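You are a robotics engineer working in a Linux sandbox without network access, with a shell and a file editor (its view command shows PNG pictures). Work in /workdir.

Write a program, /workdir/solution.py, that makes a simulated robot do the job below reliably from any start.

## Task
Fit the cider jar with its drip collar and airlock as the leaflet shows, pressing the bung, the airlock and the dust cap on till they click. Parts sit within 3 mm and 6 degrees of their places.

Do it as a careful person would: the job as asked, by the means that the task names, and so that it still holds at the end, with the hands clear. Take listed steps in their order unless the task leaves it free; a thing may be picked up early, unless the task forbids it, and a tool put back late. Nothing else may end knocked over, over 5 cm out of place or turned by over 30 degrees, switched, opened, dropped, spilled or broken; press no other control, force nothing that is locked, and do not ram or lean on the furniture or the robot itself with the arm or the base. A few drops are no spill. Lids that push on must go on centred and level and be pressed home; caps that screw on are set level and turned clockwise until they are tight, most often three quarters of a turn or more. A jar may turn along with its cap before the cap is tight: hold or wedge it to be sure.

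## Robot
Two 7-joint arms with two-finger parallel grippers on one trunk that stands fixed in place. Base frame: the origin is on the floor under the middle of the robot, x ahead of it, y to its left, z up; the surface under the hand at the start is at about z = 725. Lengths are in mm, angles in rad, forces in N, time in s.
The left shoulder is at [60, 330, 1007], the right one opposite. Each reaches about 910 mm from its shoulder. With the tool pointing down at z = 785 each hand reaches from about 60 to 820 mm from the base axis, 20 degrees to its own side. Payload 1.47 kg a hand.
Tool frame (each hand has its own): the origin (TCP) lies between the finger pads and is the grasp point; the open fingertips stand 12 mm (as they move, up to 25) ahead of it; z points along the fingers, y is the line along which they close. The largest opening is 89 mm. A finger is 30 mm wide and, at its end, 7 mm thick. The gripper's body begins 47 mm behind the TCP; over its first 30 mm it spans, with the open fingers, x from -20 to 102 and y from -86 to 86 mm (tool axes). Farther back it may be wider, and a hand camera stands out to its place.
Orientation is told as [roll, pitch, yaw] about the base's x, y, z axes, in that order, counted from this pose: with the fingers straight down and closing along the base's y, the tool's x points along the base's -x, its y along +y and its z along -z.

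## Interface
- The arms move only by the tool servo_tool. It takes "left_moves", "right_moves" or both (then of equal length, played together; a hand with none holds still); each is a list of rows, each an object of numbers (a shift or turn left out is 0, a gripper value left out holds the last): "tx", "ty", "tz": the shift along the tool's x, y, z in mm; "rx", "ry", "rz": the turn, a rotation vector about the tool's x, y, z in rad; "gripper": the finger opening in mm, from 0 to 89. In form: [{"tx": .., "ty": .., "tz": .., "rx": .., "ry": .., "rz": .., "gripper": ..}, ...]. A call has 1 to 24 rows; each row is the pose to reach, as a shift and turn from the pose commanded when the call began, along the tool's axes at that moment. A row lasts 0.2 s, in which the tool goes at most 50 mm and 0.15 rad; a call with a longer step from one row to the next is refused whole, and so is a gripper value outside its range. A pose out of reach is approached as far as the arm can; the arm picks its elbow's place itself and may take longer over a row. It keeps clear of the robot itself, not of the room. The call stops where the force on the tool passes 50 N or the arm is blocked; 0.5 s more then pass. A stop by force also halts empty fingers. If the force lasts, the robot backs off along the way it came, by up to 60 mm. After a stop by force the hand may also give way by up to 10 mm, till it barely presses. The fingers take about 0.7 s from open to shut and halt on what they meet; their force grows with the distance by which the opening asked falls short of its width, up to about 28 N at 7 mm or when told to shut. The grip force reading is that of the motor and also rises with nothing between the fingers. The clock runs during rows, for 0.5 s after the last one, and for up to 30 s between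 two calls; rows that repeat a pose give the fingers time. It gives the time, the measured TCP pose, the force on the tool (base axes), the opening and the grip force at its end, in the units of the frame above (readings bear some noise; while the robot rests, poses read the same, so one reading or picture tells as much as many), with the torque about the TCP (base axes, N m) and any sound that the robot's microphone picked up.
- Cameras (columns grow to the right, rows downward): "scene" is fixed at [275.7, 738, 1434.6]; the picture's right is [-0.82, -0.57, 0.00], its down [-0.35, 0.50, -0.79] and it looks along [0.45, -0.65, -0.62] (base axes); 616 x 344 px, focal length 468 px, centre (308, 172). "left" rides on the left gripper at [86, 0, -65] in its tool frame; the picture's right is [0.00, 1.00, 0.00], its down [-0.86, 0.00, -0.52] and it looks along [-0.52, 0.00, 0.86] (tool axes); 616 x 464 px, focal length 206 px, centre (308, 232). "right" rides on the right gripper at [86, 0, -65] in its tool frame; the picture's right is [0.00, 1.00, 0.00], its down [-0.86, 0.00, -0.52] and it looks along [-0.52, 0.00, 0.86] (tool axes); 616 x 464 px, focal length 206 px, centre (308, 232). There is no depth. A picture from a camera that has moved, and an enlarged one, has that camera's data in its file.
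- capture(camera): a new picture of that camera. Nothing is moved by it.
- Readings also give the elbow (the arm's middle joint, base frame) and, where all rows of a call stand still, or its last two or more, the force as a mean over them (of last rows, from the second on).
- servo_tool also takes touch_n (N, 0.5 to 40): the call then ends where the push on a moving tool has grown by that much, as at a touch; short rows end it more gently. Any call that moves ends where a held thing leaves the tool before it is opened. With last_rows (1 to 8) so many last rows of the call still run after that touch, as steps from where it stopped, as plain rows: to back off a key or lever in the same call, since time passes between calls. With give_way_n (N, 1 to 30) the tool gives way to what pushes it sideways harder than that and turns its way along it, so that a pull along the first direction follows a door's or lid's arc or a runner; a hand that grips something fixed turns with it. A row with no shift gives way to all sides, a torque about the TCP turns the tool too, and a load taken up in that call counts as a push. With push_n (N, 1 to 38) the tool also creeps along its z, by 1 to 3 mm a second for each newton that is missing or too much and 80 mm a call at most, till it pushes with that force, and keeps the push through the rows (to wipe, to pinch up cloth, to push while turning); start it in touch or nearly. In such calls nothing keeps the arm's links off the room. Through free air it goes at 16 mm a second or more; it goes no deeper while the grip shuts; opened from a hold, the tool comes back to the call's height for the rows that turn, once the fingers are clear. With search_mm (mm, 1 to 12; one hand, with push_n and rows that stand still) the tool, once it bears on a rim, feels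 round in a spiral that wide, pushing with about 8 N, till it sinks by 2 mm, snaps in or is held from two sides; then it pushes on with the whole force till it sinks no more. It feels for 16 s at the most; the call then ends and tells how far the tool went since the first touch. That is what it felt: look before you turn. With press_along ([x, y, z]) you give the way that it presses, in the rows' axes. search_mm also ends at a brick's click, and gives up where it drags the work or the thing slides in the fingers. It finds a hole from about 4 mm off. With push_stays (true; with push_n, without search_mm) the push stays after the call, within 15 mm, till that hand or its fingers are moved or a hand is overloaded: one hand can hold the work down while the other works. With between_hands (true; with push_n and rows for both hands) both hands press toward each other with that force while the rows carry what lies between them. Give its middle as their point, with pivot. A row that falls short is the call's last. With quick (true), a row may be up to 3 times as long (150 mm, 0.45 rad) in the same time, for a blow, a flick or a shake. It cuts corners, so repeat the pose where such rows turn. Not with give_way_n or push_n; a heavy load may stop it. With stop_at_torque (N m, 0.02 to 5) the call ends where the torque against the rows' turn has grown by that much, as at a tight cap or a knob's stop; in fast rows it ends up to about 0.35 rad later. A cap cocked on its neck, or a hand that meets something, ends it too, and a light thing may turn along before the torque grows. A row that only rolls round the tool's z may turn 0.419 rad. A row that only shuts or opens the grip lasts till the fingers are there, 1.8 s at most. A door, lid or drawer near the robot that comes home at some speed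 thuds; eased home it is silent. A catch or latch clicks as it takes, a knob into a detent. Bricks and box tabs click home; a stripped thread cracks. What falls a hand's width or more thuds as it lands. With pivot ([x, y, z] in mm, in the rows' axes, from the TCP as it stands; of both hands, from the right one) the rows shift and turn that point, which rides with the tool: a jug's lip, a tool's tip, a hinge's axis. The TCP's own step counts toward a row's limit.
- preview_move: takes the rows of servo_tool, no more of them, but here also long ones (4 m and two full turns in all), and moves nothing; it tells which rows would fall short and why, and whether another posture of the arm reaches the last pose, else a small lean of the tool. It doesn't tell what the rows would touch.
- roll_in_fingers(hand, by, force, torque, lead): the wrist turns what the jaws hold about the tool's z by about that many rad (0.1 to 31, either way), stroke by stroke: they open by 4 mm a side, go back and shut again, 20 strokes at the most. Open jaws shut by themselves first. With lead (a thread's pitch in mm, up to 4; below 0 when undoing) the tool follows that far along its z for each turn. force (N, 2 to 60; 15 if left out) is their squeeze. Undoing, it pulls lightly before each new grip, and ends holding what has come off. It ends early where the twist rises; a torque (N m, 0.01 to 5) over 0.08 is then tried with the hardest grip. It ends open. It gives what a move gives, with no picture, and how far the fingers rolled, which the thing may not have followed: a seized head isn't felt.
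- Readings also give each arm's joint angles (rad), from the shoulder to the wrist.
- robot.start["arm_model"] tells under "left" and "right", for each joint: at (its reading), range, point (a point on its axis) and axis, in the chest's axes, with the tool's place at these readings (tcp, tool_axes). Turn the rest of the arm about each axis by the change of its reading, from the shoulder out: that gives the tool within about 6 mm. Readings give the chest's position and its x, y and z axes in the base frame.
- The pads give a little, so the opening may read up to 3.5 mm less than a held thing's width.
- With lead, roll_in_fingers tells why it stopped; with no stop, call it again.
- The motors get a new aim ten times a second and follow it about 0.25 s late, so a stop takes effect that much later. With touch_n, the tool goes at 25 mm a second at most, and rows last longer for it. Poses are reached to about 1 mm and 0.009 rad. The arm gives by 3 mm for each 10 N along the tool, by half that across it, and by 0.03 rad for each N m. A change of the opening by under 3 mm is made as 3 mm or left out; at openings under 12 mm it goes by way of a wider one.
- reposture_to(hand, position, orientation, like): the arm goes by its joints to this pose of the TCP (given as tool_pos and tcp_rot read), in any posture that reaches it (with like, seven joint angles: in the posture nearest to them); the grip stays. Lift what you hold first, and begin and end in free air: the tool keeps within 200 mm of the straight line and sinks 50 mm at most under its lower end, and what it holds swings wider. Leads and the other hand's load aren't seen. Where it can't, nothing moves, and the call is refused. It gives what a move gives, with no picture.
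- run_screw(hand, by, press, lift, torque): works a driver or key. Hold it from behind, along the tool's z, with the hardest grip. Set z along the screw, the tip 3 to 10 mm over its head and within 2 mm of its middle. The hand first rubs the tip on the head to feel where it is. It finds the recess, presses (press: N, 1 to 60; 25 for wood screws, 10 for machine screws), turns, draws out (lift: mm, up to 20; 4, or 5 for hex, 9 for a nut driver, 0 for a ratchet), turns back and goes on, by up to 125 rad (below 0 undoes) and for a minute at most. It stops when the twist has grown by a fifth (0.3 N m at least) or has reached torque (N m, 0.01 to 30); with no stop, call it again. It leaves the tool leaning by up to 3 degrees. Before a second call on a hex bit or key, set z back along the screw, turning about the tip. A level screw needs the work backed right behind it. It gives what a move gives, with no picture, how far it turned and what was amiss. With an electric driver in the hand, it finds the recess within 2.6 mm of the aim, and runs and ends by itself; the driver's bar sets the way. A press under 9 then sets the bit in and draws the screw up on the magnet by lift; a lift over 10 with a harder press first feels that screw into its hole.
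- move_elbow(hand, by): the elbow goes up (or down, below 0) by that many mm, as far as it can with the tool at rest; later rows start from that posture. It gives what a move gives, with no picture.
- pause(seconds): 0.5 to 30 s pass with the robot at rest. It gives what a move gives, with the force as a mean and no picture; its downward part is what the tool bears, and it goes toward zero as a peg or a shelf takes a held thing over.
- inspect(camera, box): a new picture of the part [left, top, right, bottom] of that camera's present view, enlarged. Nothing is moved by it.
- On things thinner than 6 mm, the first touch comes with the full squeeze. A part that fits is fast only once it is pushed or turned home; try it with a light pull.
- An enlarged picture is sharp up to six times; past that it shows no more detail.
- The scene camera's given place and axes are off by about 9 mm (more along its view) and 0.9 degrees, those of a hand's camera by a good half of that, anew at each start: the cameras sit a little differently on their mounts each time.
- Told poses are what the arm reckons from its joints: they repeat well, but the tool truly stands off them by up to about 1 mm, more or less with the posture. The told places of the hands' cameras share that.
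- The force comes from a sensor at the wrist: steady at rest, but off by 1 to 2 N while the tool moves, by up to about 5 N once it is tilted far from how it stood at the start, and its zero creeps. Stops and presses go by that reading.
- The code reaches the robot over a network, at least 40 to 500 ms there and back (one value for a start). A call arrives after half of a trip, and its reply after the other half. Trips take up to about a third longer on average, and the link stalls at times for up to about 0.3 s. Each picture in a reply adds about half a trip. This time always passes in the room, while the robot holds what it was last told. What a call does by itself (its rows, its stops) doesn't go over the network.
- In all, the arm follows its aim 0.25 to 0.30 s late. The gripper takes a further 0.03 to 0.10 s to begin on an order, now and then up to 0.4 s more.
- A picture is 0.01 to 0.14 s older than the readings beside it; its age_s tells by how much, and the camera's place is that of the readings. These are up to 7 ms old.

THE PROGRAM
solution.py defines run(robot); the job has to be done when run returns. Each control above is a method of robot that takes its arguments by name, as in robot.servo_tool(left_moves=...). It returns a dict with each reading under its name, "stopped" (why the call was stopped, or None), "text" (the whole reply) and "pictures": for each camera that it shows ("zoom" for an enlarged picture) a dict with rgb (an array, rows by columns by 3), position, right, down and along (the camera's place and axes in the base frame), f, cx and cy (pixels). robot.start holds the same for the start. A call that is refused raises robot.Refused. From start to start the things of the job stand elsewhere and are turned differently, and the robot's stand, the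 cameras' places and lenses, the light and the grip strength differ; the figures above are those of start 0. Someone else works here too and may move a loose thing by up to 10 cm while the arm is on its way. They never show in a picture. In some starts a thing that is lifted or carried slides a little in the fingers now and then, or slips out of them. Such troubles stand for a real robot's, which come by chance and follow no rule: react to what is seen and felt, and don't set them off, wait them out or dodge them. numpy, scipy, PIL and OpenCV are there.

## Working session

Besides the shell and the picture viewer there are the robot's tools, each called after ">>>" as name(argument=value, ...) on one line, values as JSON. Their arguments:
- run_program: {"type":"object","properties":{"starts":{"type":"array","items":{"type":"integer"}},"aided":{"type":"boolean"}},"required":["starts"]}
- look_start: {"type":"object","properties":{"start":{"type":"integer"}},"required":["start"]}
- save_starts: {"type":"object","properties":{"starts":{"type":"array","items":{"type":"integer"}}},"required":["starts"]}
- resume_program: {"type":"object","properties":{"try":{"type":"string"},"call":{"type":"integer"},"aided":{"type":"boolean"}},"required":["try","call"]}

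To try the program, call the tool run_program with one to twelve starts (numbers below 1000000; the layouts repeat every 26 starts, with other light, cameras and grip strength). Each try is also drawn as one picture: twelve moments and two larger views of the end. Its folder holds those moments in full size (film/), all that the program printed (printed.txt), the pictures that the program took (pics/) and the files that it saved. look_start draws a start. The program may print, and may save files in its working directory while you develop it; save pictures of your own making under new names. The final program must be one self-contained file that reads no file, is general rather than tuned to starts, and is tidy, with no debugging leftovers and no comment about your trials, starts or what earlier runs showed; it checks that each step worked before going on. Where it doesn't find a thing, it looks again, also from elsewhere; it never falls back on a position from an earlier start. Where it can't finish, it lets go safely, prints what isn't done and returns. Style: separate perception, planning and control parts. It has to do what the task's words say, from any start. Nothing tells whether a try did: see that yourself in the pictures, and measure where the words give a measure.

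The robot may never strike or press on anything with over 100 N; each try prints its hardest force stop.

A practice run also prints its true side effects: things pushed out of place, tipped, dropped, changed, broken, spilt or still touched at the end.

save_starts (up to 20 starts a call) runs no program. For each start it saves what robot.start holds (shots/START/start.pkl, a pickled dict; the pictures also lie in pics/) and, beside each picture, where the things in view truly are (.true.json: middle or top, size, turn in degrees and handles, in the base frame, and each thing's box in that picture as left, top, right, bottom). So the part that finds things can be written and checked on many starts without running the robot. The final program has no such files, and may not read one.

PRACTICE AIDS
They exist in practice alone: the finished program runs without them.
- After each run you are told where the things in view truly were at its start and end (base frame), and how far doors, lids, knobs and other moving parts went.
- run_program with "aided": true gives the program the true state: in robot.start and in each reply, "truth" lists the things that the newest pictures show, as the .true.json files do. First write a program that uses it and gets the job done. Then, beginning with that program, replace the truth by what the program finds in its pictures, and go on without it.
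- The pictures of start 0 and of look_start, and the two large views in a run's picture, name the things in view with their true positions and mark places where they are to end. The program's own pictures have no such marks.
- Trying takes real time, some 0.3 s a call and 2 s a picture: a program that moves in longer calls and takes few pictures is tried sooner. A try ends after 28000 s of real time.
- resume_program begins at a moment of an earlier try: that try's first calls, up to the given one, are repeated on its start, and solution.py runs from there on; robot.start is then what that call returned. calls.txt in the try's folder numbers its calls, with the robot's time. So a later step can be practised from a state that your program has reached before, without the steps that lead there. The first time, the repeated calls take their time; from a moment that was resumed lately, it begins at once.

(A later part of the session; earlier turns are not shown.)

```bash
cd /workdir; cat dev/src/d_chain.py dev/src/e_plan.py
```

```text
# ======================================================================================
# Planning: arm kinematics
# ======================================================================================

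LINKS = np.array([(0, 0, 0), (0, 0, 0), (0, 0, 0), (52.5, 0, 293), (-77.5, 0, 342.5), (0, 0, 0),
                  (-76, 0, 97)])
FLANGE = pose((0, 0, 150), np.diag([-1.0, -1.0, 1.0]))
ARM_SPHERES = (     # link, centre (y toward the arm's own side) and radius with a margin
    (2, (0, 0, 90), 62), (2, (10, 25, 190), 72), (3, (0, 0, 0), 77), (3, (0, 55, 0), 60),
    (3, (-77, 0, 90), 62), (4, (0, 0, -170), 60), (4, (0, 15, -115), 62), (4, (0, 55, -65), 48),
    (4, (0, 0, -55), 60), (4, (0, 55, 0), 52), (4, (0, 0, 0), 64), (5, (-38, 0, 0), 57),
    (5, (-76, 0, 0), 57), (5, (-76, 0, 40), 52), (5, (-76, 0, 80), 49))


def dot(a, b):
    return np.einsum("...i,...i", a, b)


class Chain:
    """One arm's joints. Postures are joint angles, counted the same way round for both arms."""

    def __init__(self, model, chest):
        self.shoulder = np.array(chest) + model["point"][0]
        self.low, self.high = np.array(model["range"]).T
        self.signs = np.where(np.arange(7) % 2, 1.0, np.sign(model["axis"][0][2]))
        self.outward = math.copysign(1.0, self.shoulder[1])

    def frames(self, postures):
        """The frames of the seven links and of the tool."""
        postures = np.asarray(postures, float)
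        frame, frames = pose(self.shoulder), []
        for joint, offset in enumerate(LINKS):
            a, b = (2, 0) if joint % 2 else (0, 1)
            link = np.broadcast_to(pose(offset), postures.shape[:-1] + (4, 4)).copy()
            link[..., a, a] = link[..., b, b] = np.cos(postures[..., joint])
            link[..., b, a] = np.sin(postures[..., joint])
            link[..., a, b] = -link[..., b, a]
            frame = frame @ link
            frames.append(frame)
        return np.stack(frames + [frame @ FLANGE], axis=-3)

    def tool(self, postures):
        return self.frames(postures)[..., 7, :, :]

    def spheres(self, postures):
        """Centres and radii of spheres that cover the arm."""
        links, centres, radii = (np.array(column) for column in zip(*ARM_SPHERES))
        frames = self.frames(postures)[..., links, :3, :]
        centres = centres * (1, self.outward, 1)
        return dot(frames[..., :3], centres[:, None]) + frames[..., 3], radii

    def postures(self, tools, samples=72):
        """Postures that reach some tool poses, a pair for each angle of the last joint, or NaN."""
        flange = (np.asarray(tools) @ inverse(FLANGE))[..., None, :3, :]
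        q7 = np.tile(np.linspace(self.low[6], self.high[6], samples), 2)
        cosine, sine = np.cos(q7)[:, None], np.sin(q7)[:, None]
        x6 = cosine * flange[..., 0] - sine * flange[..., 1]
        y6 = sine * flange[..., 0] + cosine * flange[..., 1]
        z6 = flange[..., 2]
        span = flange[..., 3] - LINKS[6, 0] * x6 - LINKS[6, 2] * z6 - self.shoulder
        along, length = unit(span), np.linalg.norm(span, axis=-1)
        upper, fore = np.linalg.norm(LINKS[3:5], axis=1)
        upper_lean, fore_lean = np.arctan2(LINKS[3:5, 0], LINKS[3:5, 2])
        with np.errstate(invalid="ignore", divide="ignore"):
            bend = np.arccos((length ** 2 - upper ** 2 - fore ** 2) / (2 * upper * fore))
            off = fore_lean - np.arctan2(upper * np.sin(bend), fore + upper * np.cos(bend))
            across = unit(along - dot(along, y6)[..., None] * y6)
            swing = np.repeat((1, -1), samples) * np.arccos(np.cos(off) / dot(along, across))
        z4 = np.cos(swing)[..., None] * across + np.sin(swing)[..., None] * np.cross(y6, across)
        x4 = (along - np.cos(off)[..., None] * z4) / np.sin(off)[..., None]
        y4 = np.cross(z4, x4)
        q4 = bend + upper_lean - fore_lean
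        x3 = np.cos(q4)[..., None] * x4 + np.sin(q4)[..., None] * z4
        z3 = np.cross(x3, y4)
        side = np.where(x3[..., 2] > 0, -1, 1)
        return np.stack([np.arctan2(side * z3[..., 1], side * z3[..., 0]),
                         side * np.arccos(np.clip(z3[..., 2], -1, 1)),
                         np.arctan2(side * y4[..., 2], -side * x3[..., 2]), q4,
                         np.arctan2(-dot(y6, x4), dot(y6, y4)),
                         np.arctan2(dot(z6, np.cross(y6, z4)), dot(z6, z4)),
                         np.broadcast_to(q7, q4.shape)], axis=-1)

    def strain(self, postures):
        """How awkward postures are: elbow out, wrist twisted, near a limit or at full stretch."""
        q1, q2, q3, q4, q5, q6, q7 = np.moveaxis(postures, -1, 0)
        room = np.minimum(postures - self.low, self.high - postures)
        cost = (1.5 * (np.sin(q2) * np.sin(q3)) ** 2 + 0.1 * q3 ** 2 + 0.12 * q5 ** 2
                + 0.03 * q7 ** 2 + 4 * np.maximum(1.2 - q4, 0) ** 2
                + 10 * (np.maximum(0.35 - room, 0) ** 2).sum(-1))
        usable = (room > 0.08).all(-1) & (q4 > 0.62) & (q6 < 2.2) & (np.abs(q1) < 2.2)
        return np.where(usable, cost, np.inf)

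    def easiest(self, tool):
        postures = self.postures(tool)
        return postures[self.strain(postures).argmin()]

    def follow(self, posture, target, steps=8):
        """The posture after a straight move of the tool with the least joint motion, or None."""
        posture = np.array(posture)
        for goal in between(self.tool(posture), target, [*np.arange(1, steps) / steps, 1, 1, 1]):
            frames = self.frames(posture)
            tool = frames[7]
            axes = frames[np.arange(7), :3, 2 - np.arange(7) % 2]
            jacobian = np.hstack([np.cross(axes, tool[:3, 3] - frames[:7, :3, 3]) / 1000, axes]).T
            error = np.concatenate([(goal[:3, 3] - tool[:3, 3]) / 1000,
                                    turn_vector(goal[:3, :3] @ tool[:3, :3].T)])
            posture += jacobian.T @ np.linalg.solve(jacobian @ jacobian.T + 1e-5 * np.eye(6), error)
        reached = gap(self.tool(posture), target)[0] < 0.5 and np.isfinite(self.strain(posture))
        return posture if reached else None

# ======================================================================================
# Planning: grasps, stances and routes
# ======================================================================================

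PITCHES = np.arange(-12, 12) * math.pi / 12
AZIMUTHS = np.arange(32) * math.pi / 16
PLAY = 14.0         # the fingers open this much wider than a part
WIDE = 70.0         # their opening for looking out between them
HOVER = 70.0        # a hand comes in from this far above
MARGINS = (18.0, 7.0)       # routes keep this clear of everything: where they can, and at least
PARK = (300, 340, 1110, 0.2)        # x, y to the arm's own side, z and the tool's tilt
LOOKOUTS = ((430, 340, 1080, 0.54), (780, 330, 1070, 0.6), (760, 80, 1070, 0.6),
            (430, 110, 1080, 0.54))


@lru_cache
def post(chain, spot):
    """An arm's posture for a spot high above the table."""
    x, y, z, tilt = spot
    return chain.easiest(pose((x, y * chain.outward, z), leaning(0, tilt)))


def parked_spheres(chain):
    """Centres and radii of spheres that cover a parked arm and its hand."""
    posture = post(chain, PARK)
    arm, (centres, radii) = chain.spheres(posture), hand_spheres([FULL_OPENING])
    return (np.vstack([arm[0], apply(chain.tool(posture), [*centres[radii > 0], (0, 0, -10)])]),
            np.concatenate([arm[1], radii[radii > 0], [55]]))


def finger_points(opening):
    return np.array([(x, y, z) for low, high in finger_boxes(opening)
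                     for x in (low[0], 0, high[0]) for y in (low[1], high[1])
                     for z in (low[2], high[2])])


def hand_spheres(openings, held=None):
    """Centres and radii of spheres that cover the hand and its load, in the tool frame."""
    knuckle = max(openings) / 4 + 45
    bulk = np.array([(0, 0, -112, 44), (0, 0, -70, 27), (-35, 0, -103, 22), (55, 0, -102, 24),
                     *((x, side * y, z, r) for side in (1, -1) for x, y, z, r in
                       ((0, 27, -70, 26), (0, knuckle, -68, 19), (86, 14, -73, 24)))])
    points = [finger_points(opening) for opening in openings]
    if held is not None:
        points += [held.circle(r, z, 10)[0] for r, z in held.shape.outside]
    points = np.vstack(points)
    return np.vstack([bulk[:, :3], points]), np.append(bulk[:, 3], np.zeros(len(points)))


def way_out(tool):
    """The most upward direction in which open fingers slide clear of a part."""
    return unit(UP - tool[..., 2:3, 1] * tool[..., :3, 1])


class Obstacles:
    """The surveyed heights, the table's sides, known bodies and the other arm."""

    def __init__(self, survey, bodies, spheres):
        self.bodies, self.spheres = bodies, spheres
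        self.sides = survey.low[1] - 30, survey.high[1] + 30
        heights = np.where(GRID[..., 0] < survey.low[0] + 30, TABLE, survey.heights)
        self.levels = np.arange(TABLE + 10, TALLEST + 1, 10, dtype=np.float32)
        self.planes = np.dstack([
            np.minimum(cv2.distanceTransform((heights <= level - 10).astype(np.uint8), cv2.DIST_L2, 5), 40)
            for level in self.levels]) * CELL

    def distance(self, points):
        """The distance from some points to the nearest obstacle other than the table."""
        above = np.maximum(points[..., 2:].astype(np.float32) - self.levels, 0)
        distance = np.sqrt((in_grid(self.planes, points) ** 2 + above ** 2).min(-1)) - 5
        distance = np.minimum(distance, np.minimum(points[..., 1] - self.sides[0],
                                                   self.sides[1] - points[..., 1]))
        for body in self.bodies:
            distance = np.minimum(distance, body.distance(points))
        for centre, radius in zip(*self.spheres):
            distance = np.minimum(distance, np.linalg.norm(points - centre, axis=-1) - radius - 10)
        return distance

    def free_places(self, near, count):
        """Roomy places on the table for setting a part down, the handiest first."""
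        places = GRID[40:100:3, ::3].reshape(-1, 2)
        room = self.distance(on_level(places, TABLE + 5))
        costs = (np.maximum(130 - room, 0) ** 2 / 12 + np.linalg.norm(places - near[:2], axis=1) / 3
                 + np.linalg.norm(places - (540, 0), axis=1))
        chosen = []
        for _ in range(count):
            chosen.append(places[costs.argmin()])
            costs[np.linalg.norm(places - chosen[-1], axis=1) < 120] = np.inf
        return chosen


@lru_cache
def contact_map(shape, pitch):
    """Places for a part's middle between the fingers, and how well the pads hold it at each."""
    tip = fingertip(2 * shape.radius)
    centres = np.stack(np.meshgrid(np.arange(-39, 40.0), 0.0, np.arange(-30, 35.0) + tip), -1)
    centres = centres.reshape(-1, 3)
    heights = np.arange(0.5, shape.height)
    wall = heights[shape.distance(np.full_like(heights, shape.radius), heights) < 1.6]
    x, _, z = (centres[:, None] + (wall[:, None] - shape.height / 2) * held_axis(pitch)).T
    inside = np.min([15 - abs(x), tip - z, z - tip + 36], axis=0)
    quality = np.clip(inside, 0, 7).sum(0)
    off_middle = np.linalg.norm(centres - (0, 0, tip - 12), axis=1)
    return centres, np.minimum(quality, 130) - 0.02 * off_middle ** 2, quality


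def held_axis(pitch):
    return np.array([math.sin(pitch), 0.0, -math.cos(pitch)])


def best_hold(shape, pitch, floors):
    """The best pose for a part in the tool frame, and its quality, that keeps the fingers above
    some floors, each a normal in the tool frame and a depth under the part's middle."""
    centres, merit, quality = contact_map(shape, pitch)
    corners = np.vstack([finger_points(2 * shape.radius + play) for play in (0, PLAY)])
    for normal, depth in floors:
        merit = np.where(centres @ normal - depth <= (corners @ normal).min(), merit, -np.inf)
    best, axis = merit.argmax(), held_axis(pitch)
    return (Body(shape, centres[best] - shape.height / 2 * axis, axis),
            quality[best] * np.isfinite(merit[best]))


def aligned(axes, held, body):
    """The tool pose, turned least from some axes, that puts a held part in the place of a body."""
    axis = axes @ held.axis
    axes = turn(unit(np.cross(axis, body.axis)) * angle_between(axis, body.axis)) @ axes
    return pose(body.foot - axes @ held.foot, axes)


def holding(held, body, azimuth):
    """The tool pose that puts a held part in the place of a body, from one of the sides round it."""
    side = np.cross(body.axis, UP) if abs(body.axis[2]) < 0.99 else np.cross(body.axis, (1, 0, 0))
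    frame = np.column_stack([np.cross(unit(side), body.axis), unit(side), body.axis])
    return aligned(frame @ leaning(azimuth, math.atan2(held.axis[0], -held.axis[2])), held, body)


def hold_depth(held):
    """How deep the fingers take a part into its host, or over it."""
    if held.shape is FLOAT:
        free = ((finger_points(2 * FLOAT.radius) - held.foot) @ held.axis).min()
        return float(np.clip(free - 3, 12, 30))
    return SEATS[held.shape].depth - 3 * (held.shape is CAP)


def pressing_holds(shape):
    """An opening, and a part's poses in the tool frame, for pressing on it from above.

    The cap is pressed in its middle with one corner of a fingertip, so that no lever acts on the
    bung; the other parts are pressed on their rims with both fingertips."""
    if shape is CAP:
        contacts = [((-14.6, side * 6.6, fingertip(0) - 0.4), unit((0.94, -0.2 * side, -0.26)))
                    for side in (1, -1)]
        return 0.0, [Body(shape, point - shape.height * axis, axis) for point, axis in contacts]
    opening = 28.0 if shape is AIRLOCK else 14.0
    return opening, [Body(shape, (fingertip(opening) + shape.height) * UP, -UP)]


def sighting_hold(shape):
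    """A part's pose in the tool frame for a look at it from above."""
    return Body(shape, np.array([25.0, 0.0, 54.0 + shape.height]), -UP)


CUP_HOLD = Body(AIRLOCK, np.array([-51.0, 0.0, 12.0]), held_axis(math.pi / 2))  # under the cap


def in_stages(postures):
    """The way through some postures, cut into moves that the arm will follow closely."""
    return [stage for a, b in zip(postures, postures[1:])
            for stage in np.linspace(a, b, 1 + math.ceil(np.abs(b - a).max() / 0.8))[1:]]


@dataclass(frozen=True, eq=False)
class Stance:
    """A tool pose, the posture to take it in, and the part that the hand holds there."""
    cost: float
    tool: np.ndarray
    posture: np.ndarray
    held: Body

    @property
    def body(self):
        return self.held.moved(self.tool)


class Planner:
    """Plans for one arm among obstacles."""

    def __init__(self, chain, obstacles):
        self.chain, self.obstacles = chain, obstacles

    def _clearances(self, centres, radii):
        return self.obstacles.distance(centres) - radii, centres[..., 2] - radii - TABLE

    def stances(self, tools, helds, openings, extra=0.0):
        """The usable ones of some tool poses, the best first."""
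        if not len(tools):
            return []
        tools = np.array(tools)
        centres, radii = hand_spheres(openings)
        centres = centres @ tools[:, :3, :3].transpose(0, 2, 1) + tools[:, None, :3, 3]
        costs = np.zeros(len(tools)) + extra
        for back in (0, 25, 50, HOVER):
            room, height = self._clearances(centres + back * way_out(tools)[:, None], radii)
            tight = np.maximum(18 - np.where(radii > 0, np.minimum(room, height), room + 6), 0)
            costs += (tight ** 2 * np.where(radii > 0, 1 / 300, 1 / 6000)).sum(1)
            costs[(room.min(1) < 0.5) | (height.min(1) < 1)] = np.inf
        usable = np.flatnonzero(np.isfinite(costs))
        postures = self.chain.postures(tools[usable])
        strains = self.chain.strain(postures)
        order = np.argsort(strains, axis=1)[:, :24:2]
        postures = np.nan_to_num(np.take_along_axis(postures, order[..., None], 1))
        room = np.minimum(*self._clearances(*self.chain.spheres(postures))).min(-1)
        strains = (np.take_along_axis(strains, order, 1) + np.maximum(25 - room, 0) ** 2 / 500
                   + np.where(room < 0, np.inf, 0))
        found = [Stance(costs[i] + strain.min(), tools[i], posture[strain.argmin()], helds[i])
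                 for i, strain, posture in zip(usable, strains, postures) if strain.min() < np.inf]
        return sorted(found, key=lambda stance: stance.cost)

    def placings(self, held, bodies, openings=None):
        """Stances that put a held part in the place of one of some bodies."""
        tools = [holding(held, body, azimuth) for body in bodies
                 for azimuth in (AZIMUTHS if abs(body.axis[2]) > 0.7 else (0, math.pi))]
        tools = [tool for tool in tools if tool[2, 2] < 0.35]
        width = 2 * held.shape.radius
        return self.stances(tools, [held] * len(tools), openings or (width, width + PLAY))

    def grasps(self, body, pitch, floor):
        """Stances that take a body at a pitch, with the fingers above a floor of its next place."""
        shape, tools, helds, costs = body.shape, [], [], []
        for azimuth in AZIMUTHS:
            up = holding(Body(shape, np.zeros(3), held_axis(pitch)), body, azimuth)[2, :3]
            if up[2] > 0.1 or up[0] < -0.65:
                continue
            held, quality = best_hold(shape, pitch, [floor, (up, body.centre[2] - TABLE - 2)])
            if quality > 14:
                tools.append(holding(held, body, azimuth))
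                helds.append(held)
                costs.append(15 / quality + 2 * up[1] ** 2 + 2 * min(up[0], 0) ** 2)
        width = 2 * shape.radius
        return self.stances(tools, helds, (width, width + PLAY), np.array(costs))

    def _room_along(self, start, goal, spheres):
        """The least clearance at each of some postures between two."""
        postures = np.linspace(start, goal, 2 + int(np.abs(goal - start).max() / 0.03))
        tools = self.chain.tool(postures)
        centres = spheres[0] @ tools[:, :3, :3].transpose(0, 2, 1) + tools[:, None, :3, 3]
        hand = np.minimum(*self._clearances(centres, spheres[1])).min(1)
        return np.minimum(hand, np.minimum(*self._clearances(*self.chain.spheres(postures))).min(1) + 15)

    def route(self, start, goal, opening, held=None):
        """Postures that lead clear of everything from one posture to another, or None."""
        spheres = hand_spheres([opening], held)
        for margin, stops in itertools.product(MARGINS, ([], [post(self.chain, LOOKOUTS[0])])):
            way = self._way(start, stops, goal, spheres, margin)
            if way:
                return in_stages(way)
        return None

    def _way(self, start, stops, goal, spheres, margin):
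        """The lowest way up, across and down that keeps a margin, or as much as its ends have."""
        margins = [min(margin, self._room_along(end, end, spheres).min() - 4) for end in (start, goal)]

        def lifts(posture, least):
            found = [(0, posture)]
            for height in (40, 80, 130, 190, 260, 330):
                higher = self.chain.follow(found[-1][1], raised(self.chain.tool(posture), height), 3)
                if higher is None or self._room_along(posture, higher, spheres).min() < least:
                    break
                found.append((height, higher))
            return found

        pairs = itertools.product(*map(lifts, (start, goal), margins))
        for (_, first), (_, last) in sorted(pairs, key=lambda pair: pair[0][0] + pair[1][0]):
            way = [first, *stops, last]
            room = np.concatenate([self._room_along(a, b, spheres) for a, b in zip(way, way[1:])])
            growth = 3 * np.arange(len(room))
            needed = np.minimum(margins[0] + growth, margins[1] + growth[::-1])
            if (room >= np.minimum(needed, margin)).all():
                return [start, *way, goal]
        return None

    def route_to(self, start, stance, tool, opening, held=None):
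        """A route to a tool pose near a stance, from which a straight move leads to the stance."""
        goal = self.chain.follow(stance.posture, tool)
        return None if goal is None else self.route(start, goal, opening, held)


def fitting_options(planner, body, jar):
    """Ways for one arm to take a part straight to its seat: (cost, grasp stance)."""
    shape, seat, options = body.shape, SEATS[body.shape], []
    for pitch in PITCHES[(PITCHES > -0.3) & (PITCHES < 1.85)]:
        grasps = planner.grasps(body, pitch, (held_axis(pitch), shape.height / 2 - seat.free))
        ends = grasps and planner.placings(grasps[0].held, [release_pose(grasps[0].held, jar)])
        options += [(grasp.cost + end.cost + 0.6 * (pitch - seat.pitch) ** 2, grasp)
                    for grasp in grasps[:4] for end in ends[:1]]
    return options


def release_pose(held, jar):
    """Where a held part is when the fingers let it go."""
    body = seated(held.shape, jar)
    return upright(held.shape, body.at(SEATS[held.shape].depth - hold_depth(held)))


def staging_kinds(shape):
    return ("lying",) if shape is AIRLOCK else ("upright", "lying")


def resting_poses(shape, places, kind):
    if kind == "lying":
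        return [lying(shape, place, azimuth) for place in places for azimuth in AZIMUTHS[::2]]
    return [standing(shape, place, 1 if kind == "upright" else -1) for place in places]


def staging_options(planner, body, kind):
    """Ways for one arm to set a part down elsewhere, upright or lying: (cost, grasp stance)."""
    shape, options = body.shape, []
    goals = resting_poses(shape, planner.obstacles.free_places(body.centre, 3), kind)
    for pitch, side in itertools.product(PITCHES, (0, math.pi) if kind == "lying" else (0,)):
        up = holding(Body(shape, np.zeros(3), held_axis(pitch)), goals[0], side)[2, :3]
        if up[2] > -0.3 or up[0] < -0.65:
            continue
        grasps = planner.grasps(body, pitch, (up, goals[0].centre[2] - TABLE - 2))
        ends = grasps and planner.placings(grasps[0].held, goals)
        options += [(grasp.cost + end.cost, grasp) for grasp in grasps[:4] for end in ends[:1]]
    return options
```

```bash
cd /workdir; grep -n "knocked" runs/036_start7/trace.txt | head; awk '/knocked/{f=1} f{print; n++} n>130{exit}' runs/036_start7/trace.txt | cut -c1-200
```

```text
156:203 !!! knocked 1
203 !!! knocked 1
203 find_on_jar airlock left t=281 real 498
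204     recognise_on_jar airlock [566.46 -36.12 920.17] [-0.05 -0.11  0.99] sup 0.85 n 245 ev 98  ERR [-0.54 -0.12  1.17] 0.3s
204 press airlock t=281 real 500
205       grip left 70.0 -> 70.3 0.0
212     fit_freely airlock [567.53 -35.85 919.84] [-0.05 -0.09  0.99] sup 0.85 n 247 ev 98  ERR [ 0.53 -0.85  0.84] 0.3s
213       grip left 28.0 -> 28.3 0.0
216       nudge [0. 0. 0.] at [565.37 -39.55 993.42] F [ 0.3  -0.02 -0.17]
217     <<  stopped in row 6 (left hand): the force on the tool changed 
218       nudge [-0.18  0.13 -1.5 ] at [565.77 -39.45 987.82] F [-0.04  0.62  1.52]
219       nudge [-0.19  0.27 -1.5 ] at [565.27 -39.05 987.63] F [0.33 0.68 4.07]
220       nudge [-0.11  0.28 -1.5 ] at [565.77 -39.25 987.52] F [0.31 1.34 5.55]
221       nudge [-0.11  0.43 -1.5 ] at [566.07 -38.65 987.62] F [0.43 0.62 6.32]
222       nudge [-0.09  0.27 -1.5 ] at [565.97 -38.45 987.42] F [0.71 1.16 7.38]
223       nudge [-0.03  0.39 -1.5 ] at [566.37 -38.25 987.13] F [0.15 1.63 9.76]
224       nudge [-0.15  0.49 -1.5 ] at [566.27 -37.65 986.43] F [ 1.06  1.1  10.93]
225       nudge [ 0.05  0.37 -1.5 ] at [566.87 -36.65 986.23] F [ 0.73  1.66 12.5 ]
226       nudge [-0.02  0.5  -1.5 ] at [566.77 -36.45 985.93] F [ 1.17  1.61 13.85]
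227       nudge [ 0.18  0.41 -0.6 ] at [567.47 -35.35 985.23] F [ 0.56  2.37 14.45]
228       nudge [ 0.05  0.57 -0.6 ] at [567.87 -34.35 984.93] F [ 0.97  2.5  14.71]
229       nudge [ 0.14  0.6  -0.6 ] at [568.07 -33.85 984.83] F [ 1.14  2.73 15.34]
230       nudge [ 0.18  0.65 -0.6 ] at [568.17 -34.05 984.63] F [ 0.19  2.44 16.16]
231       nudge [-0.03  0.59 -0.6 ] at [567.97 -33.75 984.73] F [ 1.6   1.42 15.95]
232       nudge [ 0.28  0.37 -0.6 ] at [567.97 -33.65 984.63] F [ 1.07  1.9  15.95]
233       nudge [ 0.16  0.47 -0.6 ] at [568.17 -33.75 984.53] F [ 0.3   2.44 17.3 ]
234       nudge [-0.01  0.59 -0.6 ] at [568.07 -33.35 984.43] F [ 0.6   1.03 17.09]
235       nudge [ 0.06  0.28 -0.6 ] at [568.07 -33.25 984.33] F [ 0.46  1.08 18.16]
236       nudge [ 0.03  0.29 -0.6 ] at [568.07 -33.35 984.33] F [ 0.45  1.12 18.07]
237       nudge [ 0.03  0.3  -0.6 ] at [568.07 -33.35 984.23] F [ 0.26  1.21 19.25]
238       nudge [-0.12  0.4  -1.5 ] at [568.17 -33.35 984.13] F [ 0.02  1.42 20.4 ]
239       nudge [-0.18  0.45 -1.5 ] at [568.17 -32.95 984.03] F [ 0.18  0.34 22.08]
240       nudge [-0.14  0.21 -1.5 ] at [567.97 -32.95 983.93] F [ 0.51  0.9  23.25]
241       nudge [-0.07  0.33 -1.5 ] at [568.07 -31.64 982.83] F [-0.14  1.56 25.4 ]
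242       nudge [-0.21  0.48 -1.5 ] at [568.17 -31.24 983.73] F [-0.67  1.99 27.32]
243       nudge [-0.33  0.57 -1.5 ] at [568.06 -31.04 983.53] F [-0.53  1.71 29.54]
244       nudge [-0.3   0.51 -1.5 ] at [567.96 -30.94 983.43] F [-0.65  1.71 30.97]
245       nudge [-0.32  0.51 -1.5 ] at [567.86 -31.04 983.33] F [-1.    1.97 32.13]
246       nudge [-0.4   0.57 -1.5 ] at [567.66 -30.84 983.03] F [-0.39  1.4  33.72]
247       nudge [-0.27  0.44 -1.5 ] at [567.46 -30.74 982.93] F [-0.66  1.61 34.93]
248       nudge [-0.33  0.49 -1.5 ] at [567.26 -30.44 982.83] F [-0.2   0.25 35.82]
249       nudge [-0.23  0.19 -1.5 ] at [567.06 -30.24 982.73] F [-0.86  0.66 37.97]
250     <<  stopped in row 3 (left hand): the held thing left the tool; 
250 !!! airlock: stopped in row 3 (left hand): the held thing left the tool; the commanded pose is now the measured one
250 back_off t=339 real 602
251 look_round t=341 real 603
254       grip left 70.0 -> 70.3 0.0
280     recognise_jar cider jar [569.74 -34.13 807.5 ] [0. 0. 1.] sup 0.52 n 581 ev 43  ERR [ 0.74 -1.13  0.5 ] 4.7s
280 find_on_jar airlock t=378 real 663
283       grip right 70.0 -> 70.3 0.1
286     recognise_on_jar airlock [568.13 -32.97 915.03] [-0.04  0.    1.  ] sup 0.86 n 231 ev 95  ERR [ 0.13  0.03 -0.97] 0.3s
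286 press airlock t=391 real 683
287       grip right 70.0 -> 70.3 0.0
289     fit_freely airlock [568.18 -33.19 914.65] [-0.04  0.    1.  ] sup 0.88 n 234 ev 101  ERR [ 0.18 -0.19 -1.35] 0.3s
290       grip right 28.0 -> 28.1 0.0
293       nudge [0. 0. 0.] at [566.79 -32.96 988.24] F [ 0.43 -0.25 -0.47]
294     <<  stopped in row 6 (right hand): the force on the tool changed
295       nudge [-0.19 -0.11 -1.5 ] at [567.19 -33.36 982.44] F [0.77 0.21 2.99]
296       nudge [-0.02 -0.07 -1.5 ] at [567.59 -33.47 982.54] F [-0.3  -0.52  4.43]
297       nudge [-0.26 -0.23 -1.5 ] at [567.6  -33.37 982.65] F [ 0.56 -0.67  6.7 ]
298       nudge [-0.07 -0.26 -1.5 ] at [567.7  -33.36 982.74] F [ 0.29 -0.84  8.12]
299       nudge [-0.13 -0.3  -1.5 ] at [567.7  -33.56 982.75] F [ 0.58 -0.36 10.47]
300       nudge [-0.07 -0.19 -1.5 ] at [567.7  -33.66 982.75] F [ 0.35 -0.38 11.74]
301       nudge [-0.12 -0.2  -1.5 ] at [568.   -33.66 982.75] F [-0.38 -0.98 14.2 ]
302       nudge [-0.16 -0.26 -0.6 ] at [567.9  -33.86 982.74] F [ 0.54 -0.23 14.11]
303       nudge [ 0.04 -0.1  -0.6 ] at [568.1  -33.66 982.65] F [-0.47 -0.96 15.43]
304       nudge [-0.18 -0.26 -0.6 ] at [567.9  -33.86 982.64] F [ 0.37 -0.24 15.38]
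305       nudge [ 0.  -0.1 -0.6] at [567.8  -34.26 982.64] F [ 0.2  -0.26 16.59]
306       nudge [-0.03 -0.1  -0.6 ] at [567.8  -34.26 982.55] F [-0.15 -0.43 17.85]
307       nudge [-0.11 -0.14 -0.6 ] at [567.8  -34.16 982.55] F [-0.09 -0.38 17.8 ]
308       nudge [-0.1  -0.13 -0.6 ] at [568.8  -36.37 981.55] F [ 0.16 -1.36 18.79]
309       nudge [-0.04 -0.34 -0.6 ] at [568.31 -36.17 982.26] F [ 1.19 -1.35 18.55]
310       nudge [ 0.18 -0.34 -0.6 ] at [568.4  -36.47 982.15] F [-0.06 -1.09 20.07]
311       nudge [-0.21 -0.35 -1.5 ] at [568.5  -36.47 982.15] F [-0.52 -1.21 21.43]
312       nudge [-0.31 -0.38 -1.5 ] at [568.21 -36.57 982.06] F [ 0.49 -1.28 23.52]
313       nudge [-0.09 -0.4  -1.5 ] at [568.31 -36.57 981.96] F [-0.46 -1.08 24.87]
314       nudge [-0.3  -0.35 -1.5 ] at [568.41 -36.67 981.86] F [-0.89 -1.14 26.12]
315       nudge [-0.39 -0.36 -1.5 ] at [568.01 -36.86 981.76] F [ 0.2  -1.17 28.3 ]
316       nudge [-0.15 -0.37 -1.5 ] at [568.02 -37.16 981.56] F [-0.83 -0.98 29.58]
317       nudge [-0.38 -0.33 -1.5 ] at [567.92 -37.16 981.37] F [-0.44 -1.4  30.67]
318       nudge [-0.29 -0.42 -1.5 ] at [567.72 -37.56 981.17] F [ 0.08 -0.96 32.78]
319       nudge [-0.18 -0.32 -1.5 ] at [567.92 -37.76 981.06] F [-1.37 -2.02 34.39]
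320       nudge [-0.5  -0.56 -1.5 ] at [567.82 -38.06 980.97] F [-0.69 -1.54 35.42]
321       nudge [-0.35 -0.45 -1.5 ] at [567.53 -38.56 980.77] F [-0.16 -0.76 37.55]
322     <<  stopped in row 3 (right hand): the held thing left the tool;
322 !!! airlock: stopped in row 3 (right hand): the held thing left the tool; the commanded pose is now the measured one
322 back_off t=436 real 784
323 look_round t=438 real 786
339       grip right 70.0 -> 70.3 0.0
353     recognise_jar cider jar [569.68 -33.92 807.5 ] [0. 0. 1.] sup 0.51 n 581 ev 37  ERR [ 0.68 -0.92  0.5 ] 5.0s
353 find_on_jar airlock t=478 real 855
356       grip right 70.0 -> 70.3 0.1
359     recognise_on_jar airlock [568.86 -34.58 915.1 ] [-0.02 -0.06  1.  ] sup 0.85 n 236 ev 95  ERR [ 0.86 -0.58 -0.9 ] 0.3s
359 press airlock t=492 real 871
362       grip left 70.0 -> 70.3 0.0
365     fit_freely airlock [568.32 -34.41 916.28] [-0.02 -0.06  1.  ] sup 0.86 n 229 ev 93  ERR [ 0.32 -0.41  0.28] 0.4s
366       grip left 28.0 -> 28.1 0.1
369       nudge [0. 0. 0.] at [567.72 -36.57 989.1 ] F [-0.34 -0.35 -0.3 ]
370     <<  stopped in row 6 (left hand): the force on the tool changed 
371       nudge [-0.18  0.13 -1.5 ] at [567.92 -36.77 984.2 ] F [-0.28  1.19  2.58]
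372       nudge [-0.24  0.39 -1.5 ] at [568.02 -36.17 984.2 ] F [0.48 0.59 4.06]
373       nudge [-0.08  0.26 -1.5 ] at [567.92 -35.97 984.2 ] F [0.59 1.31 6.59]
374       nudge [-0.05  0.42 -1.5 ] at [567.92 -35.47 984.2 ] F [0.22 0.76 7.9 ]
375       nudge [-0.13  0.3  -1.5 ] at [568.02 -35.17 984.  ] F [ 0.32  1.47 10.2 ]
376       nudge [-0.11  0.46 -1.5 ] at [568.52 -34.77 984.1 ] F [ 0.19  1.91 11.52]
377       nudge [-0.14  0.55 -1.5 ] at [568.72 -34.57 984.1 ] F [-0.13  1.99 12.86]
378       nudge [-0.21  0.57 -1.5 ] at [568.52 -34.17 983.9 ] F [ 0.34  1.58 14.9 ]
379       nudge [ 0.   0.4 -0.6] at [568.52 -34.17 983.9 ] F [ 0.19  1.76 14.93]
380       nudge [-0.03  0.44 -0.6 ] at [568.42 -34.07 983.9 ] F [ 0.01  1.78 16.12]
381       nudge [-0.07  0.44 -0.6 ] at [569.22 -32.67 984.1 ] F [ 0.73  2.15 16.76]
382       nudge [ 0.09  0.53 -0.6 ] at [569.02 -32.77 984.  ] F [-0.23  2.01 16.91]
383       nudge [-0.12  0.49 -0.6 ] at [568.73 -32.37 983.9 ] F [ 0.43  1.27 18.04]
384       nudge [ 0.02  0.33 -0.6 ] at [568.53 -32.07 984.  ] F [ 0.09  1.66 18.07]
385       nudge [-0.05  0.42 -0.6 ] at [568.43 -31.87 983.89] F [ 0.43  1.31 19.08]
386       nudge [-0.09  0.42 -1.5 ] at [568.23 -31.67 983.89] F [ 0.24  1.36 20.08]
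387       nudge [-0.13  0.43 -1.5 ] at [568.43 -31.87 983.8 ] F [-1.05  1.11 22.36]
388       nudge [-0.41  0.38 -1.5 ] at [568.23 -31.77 983.69] F [-0.18  0.63 23.23]
389       nudge [-0.22  0.27 -1.5 ] at [568.13 -31.67 983.59] F [-0.59  0.95 25.41]
390       nudge [-0.31  0.34 -1.5 ] at [568.13 -31.67 983.49] F [-0.84  1.11 26.68]
391       nudge [-0.37  0.38 -1.5 ] at [567.93 -31.47 983.39] F [-0.14  0.58 27.81]
392       nudge [-0.21  0.26 -1.5 ] at [567.83 -31.37 983.29] F [-0.67  0.97 30.27]
393       nudge [-0.33  0.35 -1.5 ] at [567.83 -31.37 983.19] F [-1.04  1.17 31.53]
394       nudge [-0.41  0.39 -1.5 ] at [567.53 -31.07 982.99] F [-0.44  0.58 33.51]
395       nudge [-0.28  0.26 -1.5 ] at [567.53 -30.97 982.89] F [-0.83  0.88 34.73]
396       nudge [-0.37  0.33 -1.5 ] at [567.13 -30.67 982.79] F [ 0.14  0.07 35.5 ]
397       nudge [-0.15  0.15 -1.5 ] at [567.03 -30.58 982.69] F [-0.49  0.49 37.74]
398     <<  stopped in row 3 (left hand): the held thing left the tool; 
398 !!! airlock: stopped in row 3 (left hand): the held thing left the tool; the commanded pose is now the measured one
398 back_off t=544 real 945
399 look_round t=546 real 946
402       grip left 70.0 -> 69.6 0.0
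426     recognise_jar cider jar [568.11 -35.11 807.5 ] [0. 0. 1.] sup 0.54 n 572 ev 54  ERR [-0.89 -2.11  0.5 ] 4.8s
```

```bash
cd /workdir; grep -v nudge runs/036_start10/trace.txt | awk '/knocked/{f=1} f{print; n++} n>110{exit}' | cut -c1-190
```

```text
178 !!! knocked 1
178 find_on_jar airlock right t=259 real 439
179     recognise_on_jar airlock [630.56 190.6  918.66] [ 0.08 -0.08  0.99] sup 0.82 n 245 ev 91  ERR [-0.44 -0.4  -0.34] 0.3s
179 press airlock t=259 real 441
184       grip left 70.0 -> 69.4 0.0
187     fit_freely airlock [632.46 190.83 918.11] [ 0.07 -0.08  0.99] sup 0.82 n 238 ev 88  ERR [ 2.46 -0.17 -0.89] 0.3s
188       grip left 28.0 -> 28.1 0.2
192     <<  stopped in row 6 (left hand): the force on the tool changed 
202     << snap stopped in row 3 (left hand): the force on the tool passed i
202 !!! airlock: stopped in row 3 (left hand): the force on the tool passed its limit at 50 N (the readings are from after the stop); the commanded pose is now the measured one
202 back_off t=295 real 504
203 look_round t=296 real 506
206       grip left 70.0 -> 69.0 0.0
231     recognise_jar cider jar [633.18 191.96 807.5 ] [0. 0. 1.] sup 0.65 n 751 ev 152  ERR [ 3.18 -1.04  0.5 ] 4.7s
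231 find_on_jar airlock t=336 real 565
232       grip left 70.0 -> 69.0 0.1
235     recognise_on_jar airlock [631.7  192.54 920.45] [-0.01  0.    1.  ] sup 0.81 n 240 ev 87  ERR [ 1.7  -0.46 -1.55] 0.3s
235 find_on_table float t=346 real 576
238     recognise_part float [602.61  19.22 744.63] [0. 0. 1.] sup 0.89 n 152 ev 66  ERR [ 3.61 -0.78 -0.37] 1.7s
238 fetch float t=351 real 584
239       grip left 39.0 -> 39.4 0.0
241 pick left  t=359 real 593
242     refit_resting float [601.28  18.44 744.71] [ 0. -0.  1.] sup 0.88 n 150 ev 64  ERR [ 2.28 -1.56 -0.29] 0.1s
244     refit_resting float [600.91  18.76 744.45] [ 0. -0.  1.] sup 0.89 n 150 ev 67  ERR [ 1.91 -1.24 -0.55] 0.1s
246       grip left 16.0 -> 25.0 27.4
248     fit_in_hand float [600.66  18.56 814.02] [-0.  0.  1.] sup 0.94 n 129 ev 63 shift [-0.01  0.14  0.06] turn 0.2 ERR [ 1.66 -1.44 -0.98] 0.1s
248 deliver left t=369 real 608
251     fit_in_hand float [ 610.06  196.42 1005.84] [-0.01 -0.    1.  ] sup 0.93 n 128 ev 61 shift [-0.33 -0.03 -0.22] turn 0.5 ERR [ 2.06 -0.58 -1.16] 0.1s
251 insert left  t=372 real 614
252     fit_upright airlock [632.06 192.63 921.1 ] [0. 0. 1.] sup 0.75 n 232 ev 70  ERR [ 2.06 -0.37 -0.9 ] 0.2s
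254     fit_in_hand float [632.33 192.7  994.77] [-0.  0.  1.] sup 0.92 n 128 ev 61 shift [-0.01  0.   -0.01] turn 0.0 ERR [ 2.33 -0.3  -1.23] 0.1s
254     fit_upright airlock [632.21 192.48 921.51] [0. 0. 1.] sup 0.81 n 190 ev 68  ERR [ 2.21 -0.52 -0.49] 0.1s
256     fit_in_hand float [632.   192.3  990.02] [ 0. -0.  1.] sup 0.94 n 128 ev 63 shift [-0.05  0.01  0.01] turn 0.1 ERR [ 2.    0.3  -0.98] 0.1s
256     fit_upright airlock [632.23 192.67 921.73] [0. 0. 1.] sup 0.79 n 180 ev 62  ERR [ 2.23 -0.33 -0.27] 0.1s
257 lower left  t=379 real 627
260       grip left 39.0 -> 38.6 0.1
261 find_on_jar float left t=387 real 638
262     recognise_on_jar float [632.14 191.7  930.88] [0.01 0.   1.  ] sup 0.87 n 114 ev 48  ERR [ 2.14 -0.3  -1.12] 0.2s
262 find_on_table dust cap t=387 real 639
267     recognise_part dust cap [501.01 -15.12 732.24] [0. 0. 1.] sup 0.92 n 177 ev 84  ERR [ 2.01 -1.12  0.24] 1.8s
267 fetch dust cap t=395 real 653
270       grip left 58.0 -> 58.1 0.1
272 pick left  t=408 real 673
273     refit_resting dust cap [501.42 -14.81 730.98] [ 0. -0.  1.] sup 0.92 n 174 ev 82  ERR [ 2.42 -0.81 -1.02] 0.1s
275     refit_resting dust cap [501.35 -14.19 731.12] [ 0. -0.  1.] sup 0.89 n 174 ev 77  ERR [ 2.35 -0.19 -0.88] 0.2s
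277       grip left 35.0 -> 44.1 23.0
279     fit_in_hand dust cap [500.54 -14.81 801.57] [0. 0. 1.] sup 0.88 n 165 ev 71 shift [-0.08 -0.46 -0.03] turn 0.2 ERR [ 1.54 -0.81 -0.43] 0.2s
279 deliver left t=419 real 695
282     fit_in_hand dust cap [611.35 196.5  993.06] [-0.  0.  1.] sup 0.88 n 165 ev 71 shift [-0.01  0.02  0.11] turn 0.2 ERR [ 2.35 -0.5  -0.94] 0.2s
282 insert left  t=424 real 707
283     fit_upright airlock [631.96 192.57 921.13] [0. 0. 1.] sup 0.77 n 203 ev 64  ERR [ 1.96 -0.43 -0.87] 0.2s
285     fit_in_hand dust cap [631.99 192.39 981.36] [0. 0. 1.] sup 0.88 n 165 ev 71 shift [ 0.03 -0.02 -0.03] turn 0.1 ERR [ 1.99 -0.61 -0.64] 0.2s
287     fit_in_hand dust cap [632.16 192.42 977.27] [0. 0. 1.] sup 0.88 n 165 ev 71 shift [-0.01  0.02 -0.  ] turn 0.0 ERR [ 2.16 -0.58 -0.73] 0.2s
288 lower left  t=430 real 726
291       grip left 58.0 -> 58.1 0.1
292 find_on_jar dust cap left t=436 real 737
293     recognise_on_jar dust cap [631.8  192.65 960.13] [0. 0. 1.] sup 0.86 n 174 ev 72  ERR [ 1.8  -0.35 -0.87] 0.4s
293 press dust cap t=436 real 739
296       grip right 70.0 -> 69.4 0.1
300     fit_freely dust cap [629.79 192.47 960.45] [-0.01 -0.01  1.  ] sup 0.79 n 173 ev 59  ERR [-0.21 -0.53 -0.55] 0.4s
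301       grip right 0.0 -> 0.0 16.9
305     <<  stopped in row 7 (right hand): the force on the tool changed
318     << snap 
321       grip right 70.0 -> 69.8 0.0
321 find_on_jar dust cap right t=479 real 816
322     recognise_on_jar dust cap [629.86 192.58 959.51] [-0.01 -0.01  1.  ] sup 0.79 n 174 ev 60  ERR [-0.14 -0.42 -0.49] 0.4s
323       grip right 70.0 -> 69.8 0.2
337     << pop 
339 !!! knocked 2
339 find_on_jar dust cap right t=506 real 861
340     recognise_on_jar dust cap [635.06 186.6  956.94] [ 0.07 -0.09  0.99] sup 0.84 n 167 ev 65  ERR [ 0.06 -0.4  -0.06] 3.5s
340 reseat dust cap t=506 real 866
341       grip right 70.0 -> 70.6 0.0
347     fit_freely airlock [631.18 189.95 919.98] [ 0.01 -0.08  1.  ] sup 0.50 n 124 ev 6  ERR [-0.82 -0.05  0.98] 0.4s
347 !!! dust cap: it is not where it was
347 back_off t=520 real 888
348 look_round t=522 real 891
355       grip left 70.0 -> 69.8 0.0
381     recognise_jar cider jar [632.28 192.65 807.5 ] [0. 0. 1.] sup 0.55 n 785 ev 78  ERR [ 2.28 -0.35  0.5 ] 6.5s
381 find_on_jar dust cap t=568 real 969
382       grip left 70.0 -> 69.8 0.0
385     recognise_on_jar dust cap [631.7  192.68 955.48] [0. 0. 1.] sup 0.76 n 173 ev 54  ERR [ 1.7  -0.32 -1.52] 0.4s
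385 press dust cap t=579 real 979
388       grip right 70.0 -> 70.6 0.1
392     fit_freely dust cap [629.57 192.36 956.  ] [-0.01 -0.01  1.  ] sup 0.85 n 156 ev 62  ERR [-0.43 -0.64 -1.  ] 0.3s
393       grip right 0.0 -> 0.0 20.4
397     <<  stopped in row 8 (right hand): the force on the tool changed
434     <<  stopped in row 3 (right hand): the arm was blocked; the comm
434 !!! dust cap: stopped in row 3 (right hand): the arm was blocked; the commanded pose is now the measured one
434 back_off t=646 real 1094
435 look_round t=648 real 1097
452       grip right 70.0 -> 69.8 0.1
466     recognise_jar cider jar [633.15 192.01 807.5 ] [0. 0. 1.] sup 0.44 n 794 ev -11  ERR [ 3.15 -0.99  0.5 ] 9.1s
469     recognise_jar cider jar [603.09 769.02 807.5 ] [0. 0. 1.] sup 0.08 n 365 ev -133  ERR [-26.91 576.02   0.5 ] 4.3s
472     recognise_jar cider jar [652.51  27.78 807.5 ] [0. 0. 1.] sup 0.07 n 743 ev -280  ERR [  22.51 -165.22    0.5 ] 7.2s
475     recognise_jar cider jar [387.49 776.75 807.5 ] [0. 0. 1.] sup 0.11 n 307 ev -105  ERR [-242.51  583.75    0.5 ] 5.1s
476     recognise_jar cider jar [633.84 191.84 807.5 ] [0. 0. 1.] sup 0.44 n 791 ev -12  ERR [ 3.84 -1.16  0.5 ] 9.4s
479     recognise_jar cider jar [595.7  767.32 807.5 ] [0. 0. 1.] sup 0.06 n 52 ev -20  ERR [-34.3  574.32   0.5 ] 2.8s
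484     recognise_jar cider jar [647.99  14.   807.5 ] [0. 0. 1.] sup 0.02 n 733 ev -317  ERR [  17.99 -179.      0.5 ] 7.9s
489     recognise_jar cider jar [369.  749.  807.5] [0. 0. 1.] sup 0.00 n 0 ev -0  ERR [-261.   556.     0.5] 0.1s
494     recognise_jar cider jar [633.39 186.6  807.5 ] [0. 0. 1.] sup 0.35 n 468 ev -48  ERR [ 3.39 -6.4   0.5 ] 5.2s
499     recognise_jar cider jar [599.  744.  807.5] [0. 0. 1.] sup 0.00 n 0 ev -0  ERR [-31.  551.    0.5] 0.2s
502     recognise_jar cider jar [660.93  -1.36 807.5 ] [0. 0. 1.] sup 0.03 n 518 ev -216  ERR [  30.93 -194.36    0.5 ] 7.2s
505     recognise_jar cider jar [369.  749.  807.5] [0. 0. 1.] sup 0.00 n 0 ev -0  ERR [-261.   556.     0.5] 0.3s
505 !!! dust cap: the jar was not found
505 back_off t=799 real 1330
505 look_round t=799 real 1330
533     recognise_jar cider jar [634.46 193.07 807.5 ] [0. 0. 1.] sup 0.45 n 796 ev 2  ERR [4.46 0.07 0.5 ] 7.4s
536     recognise_jar cider jar [604.84 762.3  807.5 ] [0. 0. 1.] sup 0.09 n 412 ev -149  ERR [-25.16 569.3    0.5 ] 4.2s
539     recognise_jar cider jar [651.73  38.18 807.5 ] [0. 0. 1.] sup 0.07 n 682 ev -259  ERR [  21.73 -154.82    0.5 ] 6.4s
542     recognise_jar cider jar [387.9  775.27 807.5 ] [0. 0. 1.] sup 0.13 n 335 ev -107  ERR [-242.1   582.27    0.5 ] 4.1s
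```

```bash
cd /workdir; grep -n "reseat\|snap\|pop" runs/036_start7/trace.txt | head -20; cat dev/t17.py; cat dev/lib.py; cat dev/ed.py
```

```text
96:138     << snap 
132:178     << snap 
153:201     << pop 
296:443     << pop 
322:469     << snap 
376:557     << pop 
399:580     << snap 
862:1336 reseat airlock t=1826 real 3343
import sys,pickle,numpy as np
L=pickle.load(open(sys.argv[1]+'/calls.pkl','rb'));a,b=map(int,sys.argv[2:4]);side=sys.argv[4]
for i in range(a,b+1):
    n,k,r=L[i];T={t['name']:t for t in r.get('truth',[])}
    print(i,n[:5],r.get(side+'_tool_pos'),r.get(side+'_mean force'),r.get(side+'_wrist_torque'),r.get(side+'_gripper_width'),r.get('heard'),[T[x]['centre'] for x in('bung','airlock','dust cap') if x in T])
import json,glob,pickle,sys,os
for f in sorted(glob.glob('/workdir/dev/src/*.py')): exec(compile(open(f).read(),f,'exec'))
sys.path.insert(0,'/workdir/dev');from mont import mont
np.set_printoptions(precision=2,suppress=True,linewidth=170)
def things(s):
    T={}
    for f in glob.glob(f'/workdir/shots/{s}/pics/*.true.json'):
        for t in json.load(open(f))['things']: T[t['name']]=t
    return T
def bodies(T):
    B={}
    for sh in (JAR,)+PARTS:
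        if sh.name not in T: continue
        t=T[sh.name];c=np.array(t['centre'],float)
        if sh is AIRLOCK: a=-heading(np.radians(t['yaw']));c[2]=743.5;B[sh]=Body(sh,c-42.5*a,a)
        else: B[sh]=upright(sh,(c[0],c[1],725))
    return B
def start(s): return pickle.load(open(f'/workdir/shots/{s}/start.pkl','rb'))
STARTS=sorted(int(x) for x in os.listdir('/workdir/shots'))
SURV=sorted(glob.glob('/workdir/runs/02[567]_start*'),key=lambda d:int(d.split('start')[1]))
def survey(d):
    V=pickle.load(open(d+'/views.pkl','rb'));L=pickle.load(open(d+'/calls.pkl','rb'))
    fs=[f for f in sorted(glob.glob(d+'/pics/*.png')) if not f.split('/')[-1].startswith('000')]
    n=[sum(v['side']==s for v in V) for s in('left','right')];cal=fs[:2]+fs[2+n[0]:4+n[0]];fs=[f for f in fs if f not in cal];assert len(fs)==len(V)
    for v,f in zip(V,fs):
        w=View.__new__(View);w.__dict__.update(v['v']);w.rgb=cv2.imread(f)[:,:,::-1].copy();v['v']=w
    s=int(d.split('start')[1]);T={t['name']:t for t in L[0][2]['truth']}
    return s,V,T,cal,L
def overlay(v,bs,others=()):
    im=v.rgb[:,:,::-1].copy();e=visible_edges(v,bs,others)
    if len(e.points):
        px,n,o,f=match_edges(v,e,2.5)
        for u,oo,ff in zip(px,o,f): cv2.circle(im,tuple(np.round(u).astype(int)),1,(0,255,0) if abs(oo)<1 and ff>.6 else (0,255,255) if ff>.6 else (0,0,255),-1)
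    return im
import re
class Run:
    def __init__(s,d):
        s.d=d;s.L=pickle.load(open(d+'/calls.pkl','rb'));s.V={i:(side,v) for i,side,v in pickle.load(open(d+'/views.pkl','rb'))};s.tr=open(d+'/trace.txt').read().split('\n');s.tint={}
        fs=sorted(glob.glob(d+'/pics/*.png'),key=lambda f:int(f.split('/')[-1].split('_')[0]))[3:];ids=[i for i,l in enumerate(s.L) if l[0] in('capture','inspect')];s.F=dict(zip(ids,fs));assert len(ids)==len(fs),(d,len(ids),len(fs))
        for i,(side,v) in s.V.items():
            if side not in s.tint: s.tint[side]=table_tint(s.view(i))
    def view(s,i):
        side,v=s.V[i];w=View.__new__(View);w.__dict__.update(v);f=[s.F[i]]
        w.rgb=cv2.imread(f[0])[:,:,::-1].copy();w.side=side;return w
    def truth(s,i): return {t['name']:t for t in s.L[i][2].get('truth',[])}
    def fits(s,name):
        for l in s.tr:
            m=re.match(r' *(\d+) +'+name+r' (.*?) \[(.*?)\] \[(.*?)\] sup (\S+) n (\d+) ev (\S+)(.*)',l)
            if m:
                sh=[x for x in (JAR,)+PARTS if x.name==m.group(2)][0];c=np.array(m.group(3).split(),float);a=unit(np.array(m.group(4).split(),float))
                e=re.search(r'ERR \[(.*?)\]',m.group(8))
                yield int(m.group(1)),Body(sh,c-a*sh.height/2,a),float(m.group(5)),int(m.group(6)),np.array(e.group(1).split(),float) if e else None
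def runs(pat): return [Run(d) for d in sorted(glob.glob('/workdir/runs/'+pat))]
def edit(p,*pairs):
    p='/workdir/dev/src/'+p;s=open(p).read()
    for a,b in pairs:
        assert s.count(a)==1,(p,a,s.count(a))
        s=s.replace(a,b)
    open(p,'w').write(s)
def swap(p,start,end,new):
    p='/workdir/dev/src/'+p;s=open(p).read();a=s.index(start);b=s.index(end,a+1) if end else len(s)
    open(p,'w').write(s[:a]+new+s[b:])
```

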